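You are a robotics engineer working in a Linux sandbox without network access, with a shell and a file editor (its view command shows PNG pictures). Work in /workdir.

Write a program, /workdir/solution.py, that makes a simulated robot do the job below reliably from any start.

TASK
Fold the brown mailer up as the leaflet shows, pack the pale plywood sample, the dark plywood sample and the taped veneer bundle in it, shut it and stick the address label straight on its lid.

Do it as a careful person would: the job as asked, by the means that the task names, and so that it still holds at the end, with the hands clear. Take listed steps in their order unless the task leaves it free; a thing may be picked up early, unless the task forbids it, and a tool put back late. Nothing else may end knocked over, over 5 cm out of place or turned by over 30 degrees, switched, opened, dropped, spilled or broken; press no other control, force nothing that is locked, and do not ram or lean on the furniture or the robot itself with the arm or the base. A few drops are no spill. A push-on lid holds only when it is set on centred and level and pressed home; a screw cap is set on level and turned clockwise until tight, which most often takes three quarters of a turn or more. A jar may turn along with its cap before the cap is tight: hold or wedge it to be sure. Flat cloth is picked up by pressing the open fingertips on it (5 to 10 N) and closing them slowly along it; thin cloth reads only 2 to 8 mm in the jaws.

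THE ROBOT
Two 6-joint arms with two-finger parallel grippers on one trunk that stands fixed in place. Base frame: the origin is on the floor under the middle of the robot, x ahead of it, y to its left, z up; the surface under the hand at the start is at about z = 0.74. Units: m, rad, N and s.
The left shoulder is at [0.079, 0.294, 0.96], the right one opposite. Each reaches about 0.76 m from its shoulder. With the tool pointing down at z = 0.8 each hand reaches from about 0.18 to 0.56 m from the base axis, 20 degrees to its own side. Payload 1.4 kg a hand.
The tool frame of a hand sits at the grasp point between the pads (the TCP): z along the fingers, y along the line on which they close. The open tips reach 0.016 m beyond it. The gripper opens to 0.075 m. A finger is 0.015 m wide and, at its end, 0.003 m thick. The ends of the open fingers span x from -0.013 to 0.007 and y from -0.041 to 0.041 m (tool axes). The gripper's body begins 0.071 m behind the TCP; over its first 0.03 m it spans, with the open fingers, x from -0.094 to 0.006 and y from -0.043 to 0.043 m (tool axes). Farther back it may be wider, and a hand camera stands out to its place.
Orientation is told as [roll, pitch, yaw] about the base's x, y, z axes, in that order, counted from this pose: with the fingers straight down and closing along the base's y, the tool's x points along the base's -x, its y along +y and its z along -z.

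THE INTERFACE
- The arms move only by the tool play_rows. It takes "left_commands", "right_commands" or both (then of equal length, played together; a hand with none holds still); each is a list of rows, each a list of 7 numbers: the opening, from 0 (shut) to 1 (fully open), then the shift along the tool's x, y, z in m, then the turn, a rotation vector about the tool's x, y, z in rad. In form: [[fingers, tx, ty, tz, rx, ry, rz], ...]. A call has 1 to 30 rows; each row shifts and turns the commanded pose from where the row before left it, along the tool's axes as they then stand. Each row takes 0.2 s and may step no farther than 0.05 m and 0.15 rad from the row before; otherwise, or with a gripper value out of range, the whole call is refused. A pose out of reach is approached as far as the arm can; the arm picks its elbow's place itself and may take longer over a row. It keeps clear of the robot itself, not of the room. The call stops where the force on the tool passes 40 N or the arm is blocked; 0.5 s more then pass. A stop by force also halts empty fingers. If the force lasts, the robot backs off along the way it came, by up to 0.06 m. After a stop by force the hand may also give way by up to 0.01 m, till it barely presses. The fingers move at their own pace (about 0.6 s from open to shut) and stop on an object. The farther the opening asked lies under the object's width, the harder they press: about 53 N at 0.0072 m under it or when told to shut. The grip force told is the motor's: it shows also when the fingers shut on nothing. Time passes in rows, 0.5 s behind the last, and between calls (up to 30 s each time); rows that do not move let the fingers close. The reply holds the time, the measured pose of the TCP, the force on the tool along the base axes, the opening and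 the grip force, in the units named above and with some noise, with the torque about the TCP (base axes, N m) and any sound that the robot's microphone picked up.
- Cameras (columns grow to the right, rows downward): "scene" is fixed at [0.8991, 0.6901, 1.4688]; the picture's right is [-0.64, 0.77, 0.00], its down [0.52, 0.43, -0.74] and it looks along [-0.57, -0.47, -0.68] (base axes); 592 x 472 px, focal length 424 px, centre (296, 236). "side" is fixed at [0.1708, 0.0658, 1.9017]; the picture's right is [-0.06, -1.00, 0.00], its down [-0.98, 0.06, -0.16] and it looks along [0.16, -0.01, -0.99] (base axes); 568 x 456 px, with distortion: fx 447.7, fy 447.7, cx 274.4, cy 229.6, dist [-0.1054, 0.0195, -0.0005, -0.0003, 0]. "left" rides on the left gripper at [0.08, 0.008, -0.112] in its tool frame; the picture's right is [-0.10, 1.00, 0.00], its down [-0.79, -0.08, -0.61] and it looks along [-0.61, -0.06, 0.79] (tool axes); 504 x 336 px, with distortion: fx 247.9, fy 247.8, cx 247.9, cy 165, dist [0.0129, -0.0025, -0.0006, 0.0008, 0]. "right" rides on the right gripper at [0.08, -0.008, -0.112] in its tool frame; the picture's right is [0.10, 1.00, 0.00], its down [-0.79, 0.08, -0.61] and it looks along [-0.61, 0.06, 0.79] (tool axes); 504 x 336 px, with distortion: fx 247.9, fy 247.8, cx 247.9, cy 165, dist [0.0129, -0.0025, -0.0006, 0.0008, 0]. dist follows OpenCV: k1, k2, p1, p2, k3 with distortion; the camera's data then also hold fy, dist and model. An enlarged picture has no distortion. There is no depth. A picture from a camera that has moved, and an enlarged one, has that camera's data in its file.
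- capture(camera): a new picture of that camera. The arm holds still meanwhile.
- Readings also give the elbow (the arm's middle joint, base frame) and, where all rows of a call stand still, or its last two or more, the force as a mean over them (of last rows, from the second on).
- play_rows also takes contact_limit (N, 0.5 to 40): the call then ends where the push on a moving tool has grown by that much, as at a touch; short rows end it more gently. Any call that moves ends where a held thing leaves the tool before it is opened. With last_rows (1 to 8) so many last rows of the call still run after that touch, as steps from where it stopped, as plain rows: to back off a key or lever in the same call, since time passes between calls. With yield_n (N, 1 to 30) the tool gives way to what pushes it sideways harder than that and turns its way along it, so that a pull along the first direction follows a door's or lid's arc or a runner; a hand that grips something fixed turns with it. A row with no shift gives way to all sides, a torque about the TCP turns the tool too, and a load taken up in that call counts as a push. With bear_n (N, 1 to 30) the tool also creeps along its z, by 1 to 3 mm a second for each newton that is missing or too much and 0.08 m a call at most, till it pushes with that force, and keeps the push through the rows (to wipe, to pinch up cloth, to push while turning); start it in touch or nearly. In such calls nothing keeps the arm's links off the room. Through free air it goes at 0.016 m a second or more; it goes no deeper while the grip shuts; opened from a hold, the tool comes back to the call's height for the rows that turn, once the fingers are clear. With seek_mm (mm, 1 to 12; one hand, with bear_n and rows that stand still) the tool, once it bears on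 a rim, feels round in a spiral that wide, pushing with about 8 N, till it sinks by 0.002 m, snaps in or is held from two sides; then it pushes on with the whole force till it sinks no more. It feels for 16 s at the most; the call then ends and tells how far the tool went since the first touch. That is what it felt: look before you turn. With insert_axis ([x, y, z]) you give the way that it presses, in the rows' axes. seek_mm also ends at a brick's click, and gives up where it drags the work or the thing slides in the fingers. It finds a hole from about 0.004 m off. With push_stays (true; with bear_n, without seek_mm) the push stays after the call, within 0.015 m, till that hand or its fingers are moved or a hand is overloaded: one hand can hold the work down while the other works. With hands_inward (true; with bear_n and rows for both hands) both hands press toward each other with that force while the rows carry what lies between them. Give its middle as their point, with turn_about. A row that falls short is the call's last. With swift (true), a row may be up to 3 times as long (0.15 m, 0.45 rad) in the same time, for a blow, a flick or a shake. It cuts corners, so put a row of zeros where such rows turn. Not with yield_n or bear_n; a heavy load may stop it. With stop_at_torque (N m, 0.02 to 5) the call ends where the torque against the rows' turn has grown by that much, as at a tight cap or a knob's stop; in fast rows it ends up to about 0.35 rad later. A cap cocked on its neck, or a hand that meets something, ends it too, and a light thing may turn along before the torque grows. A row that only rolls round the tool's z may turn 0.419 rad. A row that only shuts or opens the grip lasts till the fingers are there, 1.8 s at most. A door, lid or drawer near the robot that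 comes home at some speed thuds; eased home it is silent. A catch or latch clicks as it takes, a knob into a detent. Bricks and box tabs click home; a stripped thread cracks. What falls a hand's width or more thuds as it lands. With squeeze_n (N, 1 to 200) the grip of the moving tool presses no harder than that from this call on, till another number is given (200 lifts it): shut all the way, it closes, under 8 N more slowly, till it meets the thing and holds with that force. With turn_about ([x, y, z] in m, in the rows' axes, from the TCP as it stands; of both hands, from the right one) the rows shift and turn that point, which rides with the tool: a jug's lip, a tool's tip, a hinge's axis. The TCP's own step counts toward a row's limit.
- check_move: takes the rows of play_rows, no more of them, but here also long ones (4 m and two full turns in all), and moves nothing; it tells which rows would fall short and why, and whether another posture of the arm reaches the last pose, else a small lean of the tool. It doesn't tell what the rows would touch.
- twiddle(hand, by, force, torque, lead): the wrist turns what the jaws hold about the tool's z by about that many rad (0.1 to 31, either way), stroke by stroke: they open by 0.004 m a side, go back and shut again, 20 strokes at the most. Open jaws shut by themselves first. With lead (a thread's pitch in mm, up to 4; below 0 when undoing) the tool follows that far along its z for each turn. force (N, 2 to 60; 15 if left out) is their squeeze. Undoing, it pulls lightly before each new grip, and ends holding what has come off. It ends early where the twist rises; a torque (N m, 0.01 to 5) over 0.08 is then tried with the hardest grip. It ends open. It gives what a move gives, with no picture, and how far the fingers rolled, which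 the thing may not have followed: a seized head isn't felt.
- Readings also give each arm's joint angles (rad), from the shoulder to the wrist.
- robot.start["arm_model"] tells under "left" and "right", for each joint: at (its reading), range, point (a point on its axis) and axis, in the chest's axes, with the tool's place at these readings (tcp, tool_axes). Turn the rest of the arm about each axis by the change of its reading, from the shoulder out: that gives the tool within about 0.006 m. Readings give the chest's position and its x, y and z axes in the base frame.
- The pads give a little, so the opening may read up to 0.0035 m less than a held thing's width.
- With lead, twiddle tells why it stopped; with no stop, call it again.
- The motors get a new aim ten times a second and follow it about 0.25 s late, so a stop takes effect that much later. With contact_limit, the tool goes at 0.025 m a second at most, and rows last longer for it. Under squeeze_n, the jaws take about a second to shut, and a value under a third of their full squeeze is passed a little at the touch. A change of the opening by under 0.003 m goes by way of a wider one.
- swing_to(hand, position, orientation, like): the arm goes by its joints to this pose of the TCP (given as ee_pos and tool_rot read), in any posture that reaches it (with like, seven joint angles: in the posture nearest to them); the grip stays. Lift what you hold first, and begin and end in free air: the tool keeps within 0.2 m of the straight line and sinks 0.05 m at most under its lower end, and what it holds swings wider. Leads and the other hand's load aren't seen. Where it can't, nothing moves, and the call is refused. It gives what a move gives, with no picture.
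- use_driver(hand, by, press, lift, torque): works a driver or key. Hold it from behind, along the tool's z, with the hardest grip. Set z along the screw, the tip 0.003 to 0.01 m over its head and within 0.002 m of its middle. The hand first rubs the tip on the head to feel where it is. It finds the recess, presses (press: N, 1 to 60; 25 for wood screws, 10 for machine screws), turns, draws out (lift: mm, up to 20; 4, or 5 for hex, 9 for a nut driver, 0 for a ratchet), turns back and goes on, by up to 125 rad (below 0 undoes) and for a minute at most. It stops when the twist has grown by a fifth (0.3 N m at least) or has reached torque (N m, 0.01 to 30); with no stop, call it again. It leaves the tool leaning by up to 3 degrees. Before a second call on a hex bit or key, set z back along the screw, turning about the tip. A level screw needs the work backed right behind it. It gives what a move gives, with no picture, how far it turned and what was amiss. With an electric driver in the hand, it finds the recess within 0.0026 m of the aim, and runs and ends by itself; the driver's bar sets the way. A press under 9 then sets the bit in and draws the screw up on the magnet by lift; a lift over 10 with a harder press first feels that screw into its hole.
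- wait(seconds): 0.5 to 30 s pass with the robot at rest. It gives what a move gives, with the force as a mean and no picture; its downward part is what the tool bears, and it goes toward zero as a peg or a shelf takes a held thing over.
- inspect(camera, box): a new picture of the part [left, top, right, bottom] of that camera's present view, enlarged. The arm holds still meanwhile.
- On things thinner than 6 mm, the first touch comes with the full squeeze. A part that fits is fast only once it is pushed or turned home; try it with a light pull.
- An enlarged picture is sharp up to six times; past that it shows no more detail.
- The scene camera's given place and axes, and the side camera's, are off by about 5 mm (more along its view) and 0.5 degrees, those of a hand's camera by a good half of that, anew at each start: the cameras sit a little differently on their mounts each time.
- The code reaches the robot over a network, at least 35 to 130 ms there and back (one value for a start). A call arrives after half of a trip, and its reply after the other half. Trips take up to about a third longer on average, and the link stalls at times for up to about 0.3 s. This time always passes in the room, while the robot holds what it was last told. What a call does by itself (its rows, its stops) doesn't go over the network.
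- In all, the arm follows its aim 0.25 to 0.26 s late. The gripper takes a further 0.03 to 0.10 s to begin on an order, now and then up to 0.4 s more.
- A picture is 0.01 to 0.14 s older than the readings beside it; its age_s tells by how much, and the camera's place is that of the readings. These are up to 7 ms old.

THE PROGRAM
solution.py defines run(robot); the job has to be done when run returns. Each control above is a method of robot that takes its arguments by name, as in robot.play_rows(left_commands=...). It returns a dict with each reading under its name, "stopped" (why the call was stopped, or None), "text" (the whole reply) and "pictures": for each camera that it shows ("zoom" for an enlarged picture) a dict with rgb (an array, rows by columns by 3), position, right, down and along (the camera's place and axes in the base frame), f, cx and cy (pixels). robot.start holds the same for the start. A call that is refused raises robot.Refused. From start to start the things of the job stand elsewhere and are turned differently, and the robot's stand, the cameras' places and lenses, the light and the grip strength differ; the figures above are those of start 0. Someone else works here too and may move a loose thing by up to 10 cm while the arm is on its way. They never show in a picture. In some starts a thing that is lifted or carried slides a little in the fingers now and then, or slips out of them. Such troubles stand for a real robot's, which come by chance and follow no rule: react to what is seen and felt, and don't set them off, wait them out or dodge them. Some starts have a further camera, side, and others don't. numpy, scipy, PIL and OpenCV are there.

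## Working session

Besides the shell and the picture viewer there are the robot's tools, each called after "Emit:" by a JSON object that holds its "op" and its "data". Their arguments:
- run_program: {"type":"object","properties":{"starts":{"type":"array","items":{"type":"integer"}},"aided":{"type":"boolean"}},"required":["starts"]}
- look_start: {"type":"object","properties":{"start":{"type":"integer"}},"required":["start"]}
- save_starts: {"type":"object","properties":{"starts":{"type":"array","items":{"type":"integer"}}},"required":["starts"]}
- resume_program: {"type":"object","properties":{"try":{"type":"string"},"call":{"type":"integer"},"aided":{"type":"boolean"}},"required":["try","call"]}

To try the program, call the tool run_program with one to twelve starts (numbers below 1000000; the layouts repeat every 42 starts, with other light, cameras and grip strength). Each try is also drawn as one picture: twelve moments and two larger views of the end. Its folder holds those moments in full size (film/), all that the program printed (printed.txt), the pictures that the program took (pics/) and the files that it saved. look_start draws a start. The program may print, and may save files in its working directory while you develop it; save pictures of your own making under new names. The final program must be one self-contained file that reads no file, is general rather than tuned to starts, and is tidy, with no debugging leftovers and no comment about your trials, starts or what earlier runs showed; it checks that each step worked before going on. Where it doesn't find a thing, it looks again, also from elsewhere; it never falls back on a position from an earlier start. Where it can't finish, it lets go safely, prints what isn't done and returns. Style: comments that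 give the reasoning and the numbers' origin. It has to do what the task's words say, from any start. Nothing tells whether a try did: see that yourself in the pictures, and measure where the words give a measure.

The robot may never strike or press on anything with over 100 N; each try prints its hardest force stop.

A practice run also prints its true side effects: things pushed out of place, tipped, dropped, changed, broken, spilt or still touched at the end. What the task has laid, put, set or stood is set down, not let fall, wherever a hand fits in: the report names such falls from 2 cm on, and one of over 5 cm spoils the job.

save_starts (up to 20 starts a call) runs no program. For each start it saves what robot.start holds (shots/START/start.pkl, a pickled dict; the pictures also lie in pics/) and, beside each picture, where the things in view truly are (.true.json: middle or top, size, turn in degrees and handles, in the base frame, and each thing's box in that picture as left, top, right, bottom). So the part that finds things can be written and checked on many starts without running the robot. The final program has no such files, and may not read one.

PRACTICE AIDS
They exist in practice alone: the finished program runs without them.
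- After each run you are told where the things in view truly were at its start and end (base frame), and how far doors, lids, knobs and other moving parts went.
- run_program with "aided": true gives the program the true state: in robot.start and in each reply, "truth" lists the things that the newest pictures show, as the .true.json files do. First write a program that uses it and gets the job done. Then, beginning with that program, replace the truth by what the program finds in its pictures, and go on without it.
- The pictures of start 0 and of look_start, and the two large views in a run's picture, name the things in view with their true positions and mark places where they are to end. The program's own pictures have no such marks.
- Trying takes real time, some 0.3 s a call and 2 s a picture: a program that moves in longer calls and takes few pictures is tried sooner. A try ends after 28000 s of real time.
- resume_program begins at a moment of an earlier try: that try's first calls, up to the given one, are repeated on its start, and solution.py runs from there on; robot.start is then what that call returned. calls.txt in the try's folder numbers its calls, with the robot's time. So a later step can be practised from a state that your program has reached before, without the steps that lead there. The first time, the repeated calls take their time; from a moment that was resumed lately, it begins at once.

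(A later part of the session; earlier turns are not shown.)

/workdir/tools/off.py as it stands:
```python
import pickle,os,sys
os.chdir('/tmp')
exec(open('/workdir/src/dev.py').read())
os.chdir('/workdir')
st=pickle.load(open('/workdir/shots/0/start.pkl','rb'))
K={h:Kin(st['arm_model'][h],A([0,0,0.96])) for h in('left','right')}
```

```bash
cd /workdir; cat src/lib.py src/geo.py src/plan.py
```

```text
import numpy as np, cv2, time, copy, pickle, os, re
from scipy.spatial.transform import Rotation as Rot
from functools import lru_cache
from scipy.sparse import coo_matrix
from scipy.sparse.csgraph import dijkstra
np.set_printoptions(precision=1,suppress=True,linewidth=200)
A=np.array; rad=np.radians; deg=np.degrees; norm=np.linalg.norm
START=int((os.path.basename(os.getcwd())+'start0').split('start')[1]); VAR=START//42
LOG=open('log.txt','w'); REC=open('rec.pkl','wb')
def log(*a): print(*a,file=LOG,flush=True)
def unit(v): v=A(v,float); return v/norm(v)
def expm(v): return cv2.Rodrigues(A(v,float))[0]
def logm(R): return Rot.from_matrix(R).as_rotvec()
def rot(ax,d): return expm(unit(ax)*rad(d))
def frame(z,x):
    z=unit(z); x=unit(A(x,float)-z*(z@A(x,float))); return np.stack([x,np.cross(z,x),z],1)
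def dirv(tilt,az): return A([np.sin(rad(tilt))*np.cos(rad(az)),np.sin(rad(tilt))*np.sin(rad(az)),-np.cos(rad(tilt))])
def aim(tilt,az,roll=0):
    """tool pointing toward az, tilt from straight down; roll 0 has the camera underneath/behind, +90 on the left of the pointing way"""
    return frame(dirv(tilt,az),dirv(tilt-90,az))@rot(Z,roll)
X,Y,Z=np.eye(3)
TIP=A([2.,0,15]); KJ=A([80,80,80,10,10,10.]); DEAD=rad([.24,.68,.42,.3,.4,.4]); TABLE=740.; GIVE=A([.001,.001,.0008,.006,.006,.006])
LIM=A([[-2.583,3.019],[-1.536,2.059],[.035,3.054],[-1.536,1.536],[.035,3.107],[-2.059,2.059]])
LEFT,RIGHT=-1,1; NAME={LEFT:'left',RIGHT:'right'}
L1,L2,L3,KINK,WRIST=264.,252.3,73.5,.2405,A([44.,0,167.])
class Short(Exception): pass
class Stopped(Short): pass
def fk(h,q):
    """place and axes of the tool, and a point on each joint's axis and that axis, for joint angles q[...,6]"""
    q1,q2,q3,q4,q5,q6=np.moveaxis(q[...,None],-2,0); sin,cos=np.sin,np.cos
    er=X*cos(h*q1)+Y*sin(h*q1); et=Y*cos(h*q1)-X*sin(h*q1); d=lambda a:er*sin(a)+Z*cos(a); ph=q2+q3+q4
    p0=A([60,-300*h,960.])+0*er; p1=p0+20*er; p2=p1+L1*d(q2); p3=p2+L2*d(q2+q3-KINK); w=p3+L3*d(ph)
    x=d(ph+np.pi/2); y=et*sin(q5)-h*d(ph)*cos(q5); z=h*et*cos(q5)+d(ph)*sin(q5)
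    R=np.stack([x*cos(q6)+h*y*sin(q6),y*cos(q6)-h*x*sin(q6),z],-1)
    return w+R@WRIST,R,np.stack([p0,p1,p2,p3,w,w],-2),np.stack([h*Z+0*er,et,et,et,h*x,h*z],-2)
def ik(h,p,R):
    """joint angles for poses p[...,3], R[...,3,3] and the least distance to a joint's end (below 0: out of reach)"""
    w=p-R@WRIST-[60,-300*h,960]; az=np.arctan2(w[...,1],w[...,0]); er=np.stack([np.cos(az),np.sin(az),0*az],-1); et=np.cross(Z,er)
    dot=lambda a,b:(a*b).sum(-1); x,z=R[...,0],R[...,2]
    be=np.arcsin(np.clip(dot(z,et),-1,1)); ph=np.arctan2(dot(z,er),z[...,2])%(2*np.pi)
    n=-er*np.cos(ph)[...,None]+Z*np.sin(ph)[...,None]; ro=np.arctan2(dot(x,np.cross(n,z)),-dot(x,n))
    r=dot(w,er)-20-L3*np.sin(ph); u=w[...,2]-L3*np.cos(ph); c=(r*r+u*u-L1*L1-L2*L2)/(2*L1*L2); e=np.arccos(np.clip(c,-1,1))
    q2=np.arctan2(r,u)-np.arctan2(L2*np.sin(e),L1+L2*np.cos(e)); q=np.stack([h*az,q2,e+KINK,ph-q2-e-KINK,np.pi/2-h*be,h*ro],-1)
    return q,np.minimum(np.minimum(q-LIM[:,0],LIM[:,1]-q).min(-1),2*(.97-c))
class G:
    """goal of a hand: tool point pt at p with axes R (box frame), opening g in mm, pressing with F"""
    def __init__(s,p,R,g=0,F=(0,0,0),pt=TIP): s.p=A(p,float); s.R=R; s.g=g; s.F=A(F,float); s.pt=A(pt,float)
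    def but(s,**k):
        d=dict(p=s.p,R=s.R,g=s.g,F=s.F,pt=s.pt); d.update(k); return G(**d)
    def by(s,*d,**k): return s.but(p=s.p+A(d),**k)
    def side(s,h):
        if h==RIGHT: return s
        m=A([-1,1,1]); t=A([1,-1,1]); return G(s.p*m,m[:,None]*s.R*t,s.g,s.F*m,s.pt*t)
def mount(h): return frame([-.609,h*.0597,.791],[h*.0975,.9952,0]),A([80,-8.*h,-111.6])
def weight(O,W,hand):
    """torque of the arm's own weight about each joint, N m"""
    c=A([O[0],(O[1]+O[2])/2,(O[2]+O[3])/2,O[4],O[4],hand]); m=A([0,1.2,1,.5,0,.9])*.00981
    M=np.cumsum(m[::-1])[::-1]; lever=np.cumsum((c*m[:,None])[::-1],0)[::-1]-O*M[:,None]
    return lever[:,0]*W[:,1]-lever[:,1]*W[:,0]
# spread of the hidden errors: joint zeros, joint give per N m, joint play, link lengths, base tilt, base shift, camera turn, camera shift
SPREAD=np.r_[rad([2,1.5,1.5,2.5,1.5,4]),0,.001,.001,.005,.005,0,rad([.06]*6),[2]*5,rad([.5,.5]),12,12,4,rad([.25]*3),3,3,3]
USUAL=np.r_[[0]*6,0,.0009,.0005,.005,.005,0,rad([-.13,-.04,-.01,0,-.07,-.04]),[0]*16]
def true_pose(h,q,play,cal):
    p,R,O,W=fk(h,q); p,R,O,W=fk(h,q+cal[:6]+cal[6:12]*weight(O,W,p+R@[-44,0,-90.])+cal[12:18]*play/DEAD)
    d=O[1:5]-O[:4]; p=p+cal[18:22]@(d/norm(d,axis=1)[:,None])+cal[22]*W[1]; Q=expm([cal[23],cal[24],0])
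    return O[0]+Q@(p-O[0])+cal[25:28],Q@R
def true_camera(h,q,play,cal):
    p,R=true_pose(h,q,play,cal); Rm,pm=mount(h); return R@expm(cal[28:31])@Rm,p+R@(pm+cal[31:34])
class Arm:
    def __init__(s,h,start): s.h=h; s.cal=USUAL.copy(); s.doubt=np.eye(len(USUAL)); s.read(start); s.g=s.opening; s.rest(); s.astray=False
    def pose(s,q): return true_pose(s.h,q,s.play,s.cal)
    def solve(s,p,R,q):
        """joint readings that truly put the tool at p, R; q is a posture near by"""
        for _ in range(2):
            pt,Rt=s.pose(q); pn,Rn,_,_=fk(s.h,q); q,m=ik(s.h,p+pn-pt,R@Rt.T@Rn)
        return q,m
    def read(s,l):
        n=NAME[s.h]; s.qm=np.delete(A(l[n+'_joint angles']),2); s.opening=l[n+'_opening']*1000; s.force=A(l[n+'_force']); s.grip=l[n+'_grasp_force']
    def rest(s): s.q=s.qm.copy(); s.qc=s.qm.copy(); s.F=np.zeros(3); s.play=np.zeros(6); s.bend=np.zeros(6); s.trim=np.zeros(6); s.pt=TIP
    def state(s): return {k:getattr(s,k) for k in('q','qc','F','play','bend','trim','pt','g','cal')}
class Rig:
    def __init__(s,robot):
        s.r=robot; s.last=robot.start; s.arm={h:Arm(h,robot.start) for h in NAME}; s.th={}; s.ang={k:0 for k in UNKNOWNS[3:]}; s.held={}; s.nz=0; s.clicks=0
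        s.cams=dict(robot.start['pictures']); s.blocks={}; s.things={}; s.packed={}; s.latched=set(); s.shun={}; s.fixed={c:np.zeros(6) for c in('scene','side') if c in s.cams}
        s.real=dict(s.ang); s.known=dict(s.ang); s.stuck=False
        s.truth()
    def truth(s):
        for t in s.last.get('truth',[]):
            s.th[t['name']]=t
            if t['name']=='brown mailer': s.real['tilt']=float(t['tilt']*(t['tilt']>2))
            if 'now' in t: s.real[''.join(w[0] for w in t['name'].split()[2:])]=t['now']
    def box(s):
        m=s.th['brown mailer']; s.set(m['centre'][0]*1000,m['centre'][1]*1000,(m['yaw']+270)%360-270)
    def set(s,x,y,yaw): s.c=A([x,y,TABLE]); s.yaw=yaw; s.M=rot(Z,yaw)
    def into(s,g,pose):
        """a goal given in the frame of a thing at this pose, in the mailer's frame"""
        M=s.M.T@rot(Z,pose[2]); return g.but(p=s.M.T@([*pose[:2],TABLE]-s.c)+M@g.p,R=M@g.R,F=M@g.F)
    def world(s,x,y,yaw): return (*(s.c+s.M@[x,y,0])[:2],s.yaw+yaw)
    def at(s,h,pt=TIP):
        p,R=s.arm[h].pose(s.arm[h].qm-s.arm[h].bend); return s.M.T@(p+R@pt-s.c)
    def axes(s,h): return s.M.T@s.arm[h].pose(s.arm[h].qm-s.arm[h].bend)[1]
    def goal(s,h,pt=TIP):
        a=s.arm[h]; p,R=a.pose(a.q); return G(s.M.T@(p+R@pt-s.c),s.M.T@R,a.g,s.M.T@a.F,pt)
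    def need(s,h):
        """the further force that would bring the tool point to its goal"""
        a=s.arm[h]; p,R,O,W=fk(h,a.q); J=np.cross(W,p+R@a.pt-O); C=J.T@(J/KJ[:,None])/1000+1.5*np.eye(3)
        return s.M.T@np.linalg.solve(C,s.M@(s.goal(h,a.pt).p-s.at(h,a.pt)))
    def go(s,T,v=40,tag='',hold=0,w=0.12,rows=1,tries=1,**k):
        T={h:(g if isinstance(g,list) else [g]) for h,g in T.items()}
        seq={h:[] for h in T}; cur={h:s.arm[h].state() for h in T}
        for i in range(max(map(len,T.values()))):
            n=rows; leg={}
            for h,gs in T.items():
                g=gs[min(i,len(gs)-1)]; c=cur[h]; p,R=s.arm[h].pose(c['q']); p=p+R@g.pt
                dp=s.c+s.M@g.p-p; dr=logm(R.T@s.M@g.R); dF=s.M@g.F-c['F']; leg[h]=(g,p,R,dp,dr,dF,c['F'],c['g'],c['pt'])
                n=max(n,int(np.ceil(max(norm(dp)/v,norm(dr)/w,norm(dF)/5)-1e-3)))
            for h,(g,p,R,dp,dr,dF,F0,g0,pt0) in leg.items():
                for j in range(1,n+1):
                    u=j/n; c=cur[h]; Q=R@expm(dr*u); P=p+dp*u; q,m=s.arm[h].solve(P-Q@g.pt,Q,c['q'])
                    if m<-.03: raise Short(f'{tag} {h} ik {deg(m):.0f} leg {i} {deg(q).round()}')
                    pn,Rn,O,W=fk(h,q); F=F0+dF*u; play=np.clip(c['play']+2*(q-c['q']),-DEAD,DEAD)
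                    J=np.cross(W,pn+Rn@(pt0+(g.pt-pt0)*u)-O); tau=J@F/1000; tau*=min(1,92/(norm(tau*(1/KJ+GIVE)@J)+1e-6))
                    qc=np.clip(q+play+c['trim']+tau*(1/KJ+GIVE),LIM[:,0]+.01,LIM[:,1]-.01)
                    cur[h]=dict(q=q,bend=tau*GIVE,trim=c['trim'],qc=qc,F=F,play=play,pt=g.pt,g=g0+(g.g-g0)*u); seq[h].append(cur[h])
        for h in seq: seq[h]+=[seq[h][-1]]*hold
        others={h:s.goal(h,a.pt) for h,a in s.arm.items() if h not in T and a.F.any()}
        try: s.play(seq,tag,**k)
        except Stopped:
            tries+=.75*(tries>0 and 'left the tool' in s.last['text'])
            if tries<1: raise
            if others: s.go(others,tries=.9)
            left={h:g[int(np.argmin([norm(e.p-s.at(h,e.pt)) for e in g])):] for h,g in T.items()}; s.go(left,v=v*.7,tag=tag,hold=hold,w=w,tries=tries-1,**k)
    def exact(s,h,g,within=1.2,**k):
        """goes to a goal in free air and takes out what the joints' friction leaves"""
        s.go({h:g},**k); a=s.arm[h]
        for _ in range(4):
            if max(norm(s.at(h,pt)-s.goal(h,pt).p) for pt in(TIP+Y*a.g/2,TIP-Y*a.g/2))<within: break
            e=np.clip(a.q-a.qm,-.02,.02); s.play({h:[dict(a.state(),trim=a.trim+e,qc=a.qc+e)]},'')
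    def grip(s,h,g,hold=1,**k):
        a=s.arm[h]; s.go({h:s.goal(h,a.pt).but(g=g)},hold=hold,**k)
    def joints(s,Q,g=None,tag=''):
        seq={}
        for h,way in Q.items():
            a=s.arm[h]; q0,play=a.q,a.play; seq[h]=[]
            for q in np.atleast_2d(way):
                play=np.clip(play+2*(q-q0),-DEAD,DEAD); n=int(np.ceil(np.abs(q-q0).max()/.1))
                seq[h]+=[dict(q=v,qc=v+play,F=np.zeros(3),play=play,bend=np.zeros(6),trim=np.zeros(6),pt=TIP,g=a.g if g is None else g) for v in np.linspace(q0,q,n+1)[1:]]; q0=q
        n=max(map(len,seq.values()))
        if n: s.play({h:v+v[-1:]*(n-len(v)) for h,v in seq.items() if v},tag)
    def anchor(s,h):
        """rows are relative; after one that fell short, a swing to the present pose makes the commanded pose known again"""
        a=s.arm[h]; p,R,_,_=fk(h,a.qc); before=a.qm-a.qc
        try: s.last={**s.last,**s.r.swing_to(hand=NAME[h],position=list(p/1000),orientation=list(Rot.from_matrix(R@np.diag([-1,1,-1])).as_euler('xyz')),like=list(np.insert(a.qc,2,0)))}
        except s.r.Refused as e: a.astray=True; return log('anchor refused',e)
        a.read(s.last); a.astray=False; log('anchor',s.last['t'],deg(before),deg(a.qm-a.qc),s.last['stopped'] or '')
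    def balls(s,h): a=s.arm[h]; return balls(h,a.q+a.cal[:6],a.g)+a.cal[25:28].astype(np.float32)
    def play(s,seq,tag,**k):
        T=seq; h=list(T)[0]
        steps=[]; first=prev={h:s.arm[h].state() for h in T}
        for i in range(len(seq[h])):
            ends={h:(fk(h,prev[h]['qc']),fk(h,seq[h][i]['qc'])) for h in T}
            n=int(np.ceil(max(max(norm(b[0]-a[0])/48,norm(logm(a[1].T@b[1]))/.145,1e-3) for a,b in ends.values())))
            for j in range(1,n+1): steps.append({h:dict(seq[h][i],qc=prev[h]['qc']+(seq[h][i]['qc']-prev[h]['qc'])*j/n) for h in T})
            prev={h:seq[h][i] for h in T}
        for i in range(0,len(steps),30):
            kw={NAME[h]+'_commands':[] for h in T}
            for st in steps[i:i+30]:
                for h,c in st.items():
                    a=s.arm[h]; p,R,_,_=fk(h,a.qc); p1,R1,_,_=fk(h,c['qc']); a.__dict__.update(c)
                    kw[NAME[h]+'_commands'].append([float(np.clip(c['g']/75,0,1)),*(R.T@(p1-p)/1000),*logm(R.T@R1)])
            s.last=s.r.play_rows(**kw,**k); s.truth()
            for a in s.arm.values(): a.read(s.last)
            extra=[l for l in s.last['text'].split('\n') if len(l)>100 or not l.startswith(('t:','left_','right_','chest','left joints','right joints','stops so far'))]
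            if extra: log('   !!',' | '.join(extra)[:400])
            reset=any('commanded pose is now' in l for l in extra)
            text=s.last['text']; s.clicks+='click' in text
            if reset:
                for h in s.arm: s.arm[h].rest(); s.anchor(h)
                s.last['text']=text
            pickle.dump((tag,{**{h:a.state() for h,a in s.arm.items()},'th':s.th,'ang':s.real,'box':(*s.c[:2],s.yaw)},{a:b for a,b in s.last.items() if a!='pictures'}),REC); REC.flush()
            if reset: s.show(tag,T); log('   q',deg(s.arm[h].qm).round()); raise Stopped('stopped')
            short=re.findall(r'(left|right) hand out of reach.*?row (\d+).*?short by ([\d.]+) m',s.last['text'])
            if short:
                k=i+min(int(row) for _,row,_ in short)-1
                for h in T:
                    a=s.arm[h]; a.__dict__.update(steps[k]); before=steps[k-1][h] if k else first[h]; lack=max([float(m)*1000 for n,_,m in short if n==NAME[h]],default=0)
                    a.qc=a.qc+(before['qc']-a.qc)*min(1,lack/(norm(fk(h,a.qc)[0]-fk(h,before['qc'])[0])+1e-6)); a.astray=a.astray or lack>0
                s.show(tag,T)
                if all(norm(s.arm[h].F)>3 for h in T): return
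                for h in T:
                    if s.arm[h].astray: s.arm[h].rest(); s.anchor(h)
                raise Short('short')
        if tag: s.show(tag,T)
    def show(s,tag='',T=(LEFT,RIGHT)):
        o=f"{tag} {s.last['t']}"; f=lambda v:' '.join(f'{x:.0f}' for x in v)
        for h in T:
            a=s.arm[h]; t=s.at(h,a.pt)
            o+=f" {NAME[h][0].upper()}[{f(t)}] d[{f(t-s.goal(h,a.pt).p)}] F[{f(s.M.T@a.force)}]"+(f" o{a.opening:.0f}" if a.opening>.5 else '')
        if 'brown mailer' in s.th:
            m=s.th['brown mailer']; t=f" box[{f(s.M.T@(A(m['centre'])*1000-s.c))}]{m['yaw']-s.yaw:.0f}/{m['tilt']}".replace('-0','0')
            if t!=getattr(s,'bt',''): o+=t
            s.bt=t
        old=getattr(s,'shown',{}); log(o.replace('-0','0'),' '.join(f'{k}={v:.0f}' for k,v in sorted(s.real.items()) if abs(v-old.get(k,0))>1.9))
        s.shown={k:(v if abs(v-old.get(k,0))>1.9 else old.get(k,0)) for k,v in s.real.items()}
# ---- blank model (mm, box frame; origin on the table under the middle of the base) ----
def _mirror(half): return half+[(-x,y) for x,y in half[::-1]]
def _arc(cx,cy,r,a,b,n=4): return [(cx+r*np.cos(t),cy+r*np.sin(t)) for t in rad(np.linspace(a,b,n))]
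PANELS={
 'base':(None,None,None,_mirror([(103.3,-61.5),(103.3,61.5)])),
 'fw':('base',(0,-61.5),(0,-1),_mirror([(0,-114.6),(7.8,-117.8),(11,-125.6),(101.2,-125.6),(101.2,-61.5)])[:-1]),
 'bw':('base',(0,61.5),(0,1),_mirror([(101.2,61.5),(101.2,124.3)])),
 'l':('bw',(0,124.3),(0,1),_mirror([(93.4,124.3),(93.4,244.2)])),
 'tf':('l',(0,244.2),(0,1),_mirror([(88.2,244.2)]+_arc(65.2,280.2,23,0,90))),
}
for _n,_s in (('r',1),('l',-1)):
    _m=lambda P,t=1:[(_s*x,t*y) for x,y in P]
    _ear=[(100,66),(154.6,66),(158.6,70),(158.6,107.6),(133.4,121.2),(100,123.6)]
    PANELS[_n+'fe']=('fw',(_s*100,0),(_s,0),_m(_ear,-1))
    PANELS[_n+'be']=('bw',(_s*100,0),(_s,0),_m(_ear))
    PANELS[_n+'ow']=('base',(_s*103.3,0),(_s,0),_m([(103.3,-63.2),(166.3,-63.2),(166.3,63.2),(103.3,63.2)]))
    PANELS[_n+'wt']=(_n+'ow',(_s*166.3,0),(_s,0),_m([(166.3,-59),(173.1,-59),(173.1,59),(166.3,59)]))
    PANELS[_n+'iw']=(_n+'wt',(_s*173.1,0),(_s,0),_m([(173.1,-58.8),(235.8,-56.2),(235.8,56.2),(173.1,58.8)]))
    PANELS[_n+'lw']=('l',(_s*92,0),(_s,0),_m([(92,238.8),(147,220),(147,178.8),(132.6,155.6),(120.6,140.8),(110.6,133.6),(100.6,129.6),(92,128.4)]))
def fold(ang):
    """rotation and shift that take each flat panel's points to where they are at these crease angles"""
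    return _fold(tuple(ang.items()))
@lru_cache(4096)
def _fold(angles):
    T={}; ang=dict(angles)
    for n,(par,at,out,_) in PANELS.items():
        if par is None: R=rot(-X,ang.get('tilt',0)); h=A([0,61.5,1.5]); T[n]=R,h-R@h; continue
        h=A([at[0],at[1],1.5]); R=rot([out[1],-out[0],0],ang.get(n,0)); Rp,tp=T[par]
        T[n]=(Rp@R,Rp@(h-R@h)+tp)
    return T
def on(ang,n,x,y,z=1.5): R,t=fold(ang)[n]; return R@A([x,y,z])+t
# ---- room for the hands ----
def half_planes(poly):
    hull=cv2.convexHull(A(poly,np.float32))[:,0]; d=np.roll(hull,-1,0)-hull; n=d[:,::-1]*[1,-1]/norm(d,axis=1)[:,None]
    return n.astype(np.float32),(n*hull).sum(1).astype(np.float32)
SIDES={n:half_planes(p[3]) for n,p in PANELS.items()}
# a finger as balls: x, z, radius (half its thickness there)
FINGER=A([(x,z,r) for z,r,xs in((6,2,(5,-9)),(-4,2.7,(4,-7,-16)),(-14,3.7,(3,-10,-22)),(-27,6.3,(1,-14,-28)),(-41,9.5,(-2,-20,-36)),(-55,11.5,(-5,-28,-52,-76))) for x in xs])
BODY=A([(x,y,-76,14) for x in(-80,-56,-32,-8) for y in(-31,0,31)]+[(-44,0,z,32) for z in(-108,-140,-172)]+[(82,0,-114,22),(50,0,-121,12),(20,0,-125,12)],float)
FOREARM=np.linspace(0,1,6)[:,None]; MOTOR=A([[45],[68]])
RADIUS=np.r_[FINGER[:,2],FINGER[:,2],BODY[:,3],[34]*len(MOTOR),[38]*len(FOREARM)].astype(np.float32)
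BEHIND=TIP[2]-np.r_[FINGER[:,1],FINGER[:,1],BODY[:,2],[-180]*len(MOTOR),[-250]*len(FOREARM)]
WANT=np.clip(.11*BEHIND,1,20).astype(np.float32)
BULK=BEHIND>50
def balls(h,q,opening):
    p,R,O,W=fk(h,q); f=np.vstack([np.c_[FINGER[:,0],s*(opening/2+FINGER[:,2]),FINGER[:,1]] for s in(1,-1)]+[BODY[:,:3]])
    return np.concatenate([p[...,None,:]+f@np.swapaxes(R,-1,-2),O[...,4:5,:]-h*MOTOR*W[...,4:5,:],O[...,2:3,:]+FOREARM*(O[...,3:4,:]-O[...,2:3,:])],-2).astype(np.float32)
class Block:
    def __init__(s,centre,yaw,half): s.c=A(centre,np.float32); s.R=rot(Z,yaw).astype(np.float32); s.half=A(half,np.float32)
    def away(s,P): return norm(np.maximum(np.abs((P-s.c)@s.R)-s.half,0),axis=-1)
ROBOT=[Block([0,0,885],0,[180,420,60])]
def room(b,B,ang,touch=(),detail=False,metric=False):
    """the least clearance of each set of balls B, as a share of what is wanted; the finger ends may touch the panels in touch"""
    gaps={'table':B[...,2]-TABLE,'robot':np.where(BEHIND<200,ROBOT[0].away(B),999),**{n:k.away(B) for n,k in b.blocks.items()}}; P=B.reshape(-1,3).T
    for n,(R,t) in fold(ang).items():
        side,reach=SIDES[n]; W=b.M@R@np.c_[np.r_[side.T,[0*reach]],Z]; d=W.T.astype(np.float32)@P-((b.c+b.M@t)@W+[*reach,1.5]).astype(np.float32)[:,None]
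        gaps[n]=(np.sqrt(np.maximum(d[:-1].max(0),0)**2+d[-1]**2)-1.5).reshape(B.shape[:-1])
    for n in gaps.keys()&touch: gaps[n][...,BEHIND<touch[n]]=999
    if metric: return np.minimum.reduce(list(gaps.values())).min(-1)
    if detail: return {n:(round(float(((g-RADIUS)/WANT).min()),1),int(BEHIND[((g-RADIUS)/WANT).argmin()])) for n,g in gaps.items() if ((g-RADIUS)/WANT).min()<1}
    return ((np.minimum.reduce(list(gaps.values()))-RADIUS)/WANT).min(-1)
def apart(B,C):
    """the gap between each arm B[k] and the other arm C"""
    if not B.size: return np.zeros(B.shape[:-2])
    B=B[...,BULK,:]; C=C[BULK]; d=(B*B).sum(-1)[...,None]+(C*C).sum(-1)-2*B@C.T
    return (np.sqrt(np.maximum(d,0))-RADIUS[BULK,None]-RADIUS[BULK]).min((-1,-2))
def cramp(share): return np.where(share<.3,np.inf,4*np.maximum(1.3-share,0)**2)
def crowd(gap): return np.where(gap<25,np.inf,(np.maximum(70-gap,0)/25)**2)
def rate(b,h,p,R,opening,ang,touch=(),pt=TIP):
    """joint angles, balls and cost of poses with the tool point pt at p; the cost is infinite where the arm can't be"""
    R=b.M@R; q,m=ik(h,b.c+p@b.M.T-R@pt-b.arm[h].cal[25:28],R); qr=q-b.arm[h].cal[:6]; m=deg(np.minimum(np.minimum(qr-LIM[:,0],LIM[:,1]-qr).min(-1),m+.05))
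    ok=m>4; B=np.zeros((len(q),len(RADIUS),3),np.float32); cost=np.full(len(q),np.inf)
    if ok.any(): B[ok]=balls(h,q[ok],opening)+b.arm[h].cal[25:28].astype(np.float32); cost[ok]=cramp(room(b,B[ok],ang,touch))+(np.maximum(18-m[ok],0)/10)**2
    return q,B,cost
POSES=A([aim(t,az,r) for t in range(0,85,12) for az in np.arange(0,360,360/max(1,round(30*np.sin(rad(t))))) for r in range(0,360,15)])
class Stage:
    """a place of the finger tips, the creases' angles at that moment, and how much of the fingers may touch which panels"""
    fresh=False
    def __init__(s,p,ang,touch=(),opening=0,like=None): s.p=A(p,float); s.ang=ang; s.touch=touch; s.opening=opening; s.like=like
    def place(s,R): return s.p+0*R[:,0],s.like(R) if s.like else np.zeros(len(R))
END=A([(x,y*r,z,r) for x,z,r in [(5,13.5,1.4),(-2,13.5,1.4),*FINGER[:14]] for y in(1,-1)],np.float32)
class Contact(Stage):
    """the shut fingers lie against the outer face of panel n at its point x, y, or gap short of it, with their tip or else their flank"""
    def __init__(s,n,x,y,ang,gap=0,also=(),most=13):
        s.R,t=fold(ang)[n]; s.at=A([x,y,0]); s.n=s.R[:,2]; s.gap=gap; s.most=most
        Stage.__init__(s,s.R@s.at+t,ang,{k:60 for k in(n,*also)})
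    def off(s,R):
        L=(s.at+(END[:,:3]-TIP)@np.swapaxes(s.R.T@R,1,2)).astype(np.float32).reshape(-1,3); r=np.tile(END[:,3],len(R))
        over=np.any([(SIDES[k][0]@L[:,:2].T-SIDES[k][1][:,None]).max(0)<r for k in s.touch],0)
        return np.where(over,L[:,2]+r,0).reshape(len(R),-1).max(1,initial=0)
    def place(s,R): off=s.off(R); return s.p-(off+s.gap)[:,None]*s.n,np.where(off<s.most,(np.maximum(off-4,0)/(.3*s.most))**2,np.inf)
class Posed(Stage):
    """a stage of a few fixed ways of doing a step; goals has one goal for each way"""
    def __init__(s,goals,ang,touch=(),like=0): s.goals=goals; s.p=goals[0].p; s.ang=ang; s.touch=touch; s.opening=goals[0].g; s.like=like
def choices(b,h,stages):
    """for each stage the goals that this hand can take, their balls and cost, and the cost of coming from each goal of the stage before"""
    out=[]; before=None
    for s in stages:
        if isinstance(s,Posed): R=A([g.R for g in s.goals]); p=A([g.p+g.R@(TIP-g.pt) for g in s.goals]); like=s.like+np.zeros(len(R))
        else: R=POSES[ik(h,b.c+b.M@s.p-b.M@POSES@TIP,b.M@POSES)[1]>0]; p,like=s.place(R) if len(R) else(R[:,0],A([]))
        k=np.flatnonzero(like<np.inf); q,B,c=rate(b,h,p[k],R[k],s.opening,s.ang,s.touch); c+=like[k]; keep=np.argsort(c)[:min(400,(c<np.inf).sum())]
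        if not len(keep): return None
        k,q=k[keep],q[keep]; goals=[s.goals[i] if isinstance(s,Posed) else G(p[i],R[i],s.opening) for i in k]; step=None
        if s.fresh and before: step=np.zeros((len(before[0]),len(k)))
        elif before:
            turn=deg(np.arccos(np.clip((before[1].reshape(-1,9)@R[k].reshape(-1,9).T-1)/2,-1,1)))
            step=np.where(before[0][:,None]==k,0,np.inf) if isinstance(s,Posed) else np.where(turn<33,turn/30+(turn/25)**2,np.inf)
            swing=np.abs(before[2][:,None]-q[:,3:]).max(-1); step+=np.where(swing<1.2,(np.maximum(swing-.4,0)/.25)**2,np.inf)
        out.append((goals,B[keep],c[keep],step)); before=k,R[k],q[:,3:]
    return out
def chain(options,other=None,held=99):
    """the cheapest way through the stages (Viterbi): its cost and the goal at each"""
    total=None; back=[]
    for i,(_,B,c,step) in enumerate(options):
        if step is not None: t=total[:,None]+step; back.append(t.argmin(0)); c=c+t.min(0)
        if other is not None and i<held: ok=c<np.inf; c=c.copy(); c[ok]+=crowd(apart(B[ok],other))
        total=c
    way=[total.argmin()]
    for j in back[::-1]: way.append(j[way[-1]])
    return total.min(),[o[0][i] for o,i in zip(options,way[::-1])]
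SPOTS=A([(x,y,4.5) for x in(-66,-44,-22,0,22,44,66) for y in(-44,-22,0,22,33,44)])
LEAN=A([aim(t,az,r) for t in(0,14,26,36,46,52) for az in range(0,360,15) for r in(0,180) if t or not r]); LEANS={o:LEAN for o in(40,56,72)}
def holders(b,h,stages,near,most=40):
    """ways for a hand to press on the base through these stages, the better and unlike ones first"""
    found=[]; angs=list({str(s.ang):s.ang for s in stages}.values()); angs.sort(key=lambda a:-sum(a.values())); angs.append({n:a+20*(n[1:] in('fe','be') and a>45) for n,a in angs[0].items()}); tips=A([b.c+b.M@s.p for s in stages],np.float32)
    for o,R in LEANS.items():
        p=np.repeat(SPOTS,len(R),0); R=np.tile(R,(len(SPOTS),1,1)); q,B,c=rate(b,h,p,R,o,angs[0],{'base':20}); worst=np.zeros(len(c))
        c+=near(p,o)+(1+R[:,2,2])*8; ok=np.flatnonzero(c<np.inf)
        c[ok]+=(np.maximum(110-(norm(B[ok][:,BULK,None]-tips,axis=-1).min(-1)-RADIUS[BULK]).min(-1),0)/25)**2; ok=ok[np.argsort(c[ok])[:500]]
        for ang in angs: worst[ok]=np.maximum(worst[ok],cramp(room(b,B[ok],ang,{'base':20})))
        found+=[(c[i]+2*worst[i],G(p[i],R[i],o),B[i]) for i in ok if worst[i]<np.inf]
    out=[]
    for f in sorted(found,key=lambda f:f[0]):
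        if all(np.abs(f[2]-e[2])[BEHIND<200].max()>45 for e in out): out.append(f)
        if len(out)==most: break
    return out
class Handle:
    """a grip from above on the front wall or a back ear, by which that wall is set to the angles up"""
    def __init__(s,n,up,x,y,beta,cam): s.n,s.up,s.x,s.y,s.beta,s.cam=n,up,x,y,beta,cam; s.wall='fw' if n=='fw' else 'bw'
    def __repr__(s): return f'{s.n}/{s.x},{s.y}/{s.beta}/{s.cam}'
    def goal(s,ang,o=0,back=0,F=(0,0,0)):
        k=-1 if s.n=='fw' else 1; R,t=fold(ang)[s.n]; Q=rot(R[:,2],np.sign(s.x)*s.beta)@frame(-k*R[:,1],s.cam*R[:,0])
        g=G(R@[s.x,k*s.y,1.5]+t-back*Q[:,2],Q,o,F); g.handle=s; return g
    def states(s,ang):
        """the creases' angles on the way up"""
        steps=int(abs(s.up[s.wall]-ang[s.wall])/18)+1
        return [bent(ang,**{k:ang[k]+(a-ang[k])*i/steps for k,a in s.up.items()}) for i in range(steps+1)]
    def eased(s,ang):
        """the angles through which the wall is let back to where it will rest"""
        top=bent(ang,**s.up)
        if s.n=='fw': return [bent(top,fw=min(top['fw'],max(ang['fw'],87)))]*3
        return [bent(top,bw=a) for a in np.linspace(top['bw'],max(ang['bw'],sprung(top['bw'])),3)]
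    def path(s,ang,o=3):
        """pairs of goal and angles: above the grip, at it, up with the wall, and away again"""
        A0,*rest=s.states(ang)
        return [(s.goal(A0,28,d),A0) for d in(55,0)]+[(s.goal(e,o),e) for e in rest]+[(s.goal(e,28,55),e) for e in s.eased(ang)[::2]]
def handle_stages(ang,n,up):
    if n=='fw': spots=[(x,98,abs(x)/40-.8) for x in(-62,-32,32,62)]; betas=range(-50,51,10); upright=0
    else: s=1 if n[0]=='r' else -1; spots=[(s*132,98,0),(s*142,96,.2),(s*143,83,.5)]; upright=(ang['bw']+up['bw'])/2-90; betas=range(-130,31,8)
    ways,like=zip(*[(Handle(n,up,x,y,beta,cam),k+((beta-upright)/40)**2) for x,y,k in spots for beta in betas for cam in(1,-1) if abs(beta-upright)<60]); paths=[w.path(ang) for w in ways]
    return [Posed([p[i][0] for p in paths],e,{n:60},A(like)/len(paths[0])) for i,(_,e) in enumerate(paths[0])]
def handles(b,h,stages,n,up,most=30):
    """ways for a hand to hold the mailer from above by its front wall or a back ear, through these stages"""
    own=handle_stages(b.ang,n,up); rated=[rate(b,h,A([g.p for g in s.goals]),A([g.R for g in s.goals]),s.opening,s.ang,s.touch) for s in own]
    B=rated[-3][1]; c=rated[-3][2].copy(); worst=np.max([r[2] for r in rated],0); ok=np.flatnonzero(worst<np.inf)
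    if not len(ok): return []
    for ang in {str(s.ang):s.ang for s in stages}.values(): c[ok]=np.maximum(c[ok],cramp(room(b,B[ok],bent(ang,**up),{n:60})))
    c+=worst+own[0].like*len(own)
    return [(c[i],own[-3].goals[i],B[i]) for i in np.argsort(c)[:most] if c[i]<np.inf]
def by_front(angle): return 'fw',{'fw':angle,'tilt':0}
def by_ear(n,angle=90): return n,{'bw':angle,n:88}
def team(b,stages,near,best=(np.inf,),held=99):
    """which hand works and in what poses, and how the other holds the base down"""
    for h in NAME:
        options=choices(b,h,stages)
        if not options: continue
        alone=chain(options)[0]
        if alone>=best[0]: continue
        for c,g,B in holders(b,-h,stages[:held],near) if callable(near) else handles(b,-h,stages,*near):
            if c+alone>=best[0]: break
            total,Rs=chain(options,B,held)
            if c+total<best[0]: best=c+total,h,g,stages,Rs
    return best
def travel(b,h,g,opening=None,load=0):
    """takes a hand to a goal in free air: straight by the joints if that is clear, else by way of one or two other postures"""
    a=b.arm[h]; R=b.M@g.R if isinstance(g,G) else None; o=a.g if opening is None else opening; rng=np.random.default_rng(0)
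    q1=g if R is None else a.solve(b.c+b.M@g.p-R@g.pt,R,ik(h,b.c+b.M@g.p-R@g.pt,R)[0])[0]; other=b.balls(-h)
    def free(Q):
        B=balls(h,Q+a.cal[:6],max(o,a.g))+a.cal[25:28].astype(np.float32); share=np.minimum(room(b,B,b.ang),apart(B,other)/45)
        if load:
            p,R,_,_=fk(h,Q+a.cal[:6]); L=(p+R@TIP+a.cal[25:28]).astype(np.float32)[...,None,:]+0*B; share=np.minimum(share,(room(b,L,b.ang,metric=True)-load)/10)
        return share
    ends=free(A([a.q,q1])); u=np.linspace(0,1,17)[1:-1,None,None]
    def clear(q0,q1,s0,s1):
        far=want*2.5*np.abs(q1-q0).max(-1); need=np.minimum(np.minimum(s0-.1+u[...,0]*far,s1-.1+(1-u[...,0])*far),want)
        return (free(q0+u*(q1-q0))>=need).all(0)
    d=lambda p,q:norm(p-q,axis=-1); way=None
    for want in(1.6,1.1,.7):
        if clear(a.q[None],q1[None],*ends)[0]: way=[q1]; break
        V=np.clip(a.q+rng.random((500,1))*(q1-a.q)+rng.normal(0,1,(500,6))*rng.uniform(.1,.7,(500,1))-[0,.2,.2,0,0,0],LIM[:,0]+.1,LIM[:,1]-.1)
        V=V[free(V)>want][:160]; first=clear(a.q,V,ends[0],2); last=clear(V,q1,2,ends[1])
        pairs=sorted((d(a.q,V[i])+d(V[i],V[j])+d(V[j],q1)+.3*(i!=j),i,j) for i in np.flatnonzero(first) for j in np.flatnonzero(last))
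        way=next(([V[i],V[j],q1] for _,i,j in pairs[:150] if i==j or clear(V[i][None],V[j][None],2,2)[0]),None)
        if way: break
    else: raise Short(f'no way {NAME[h]} {ends} {first.sum()} {last.sum()}')
    b.joints({h:way},o)
```

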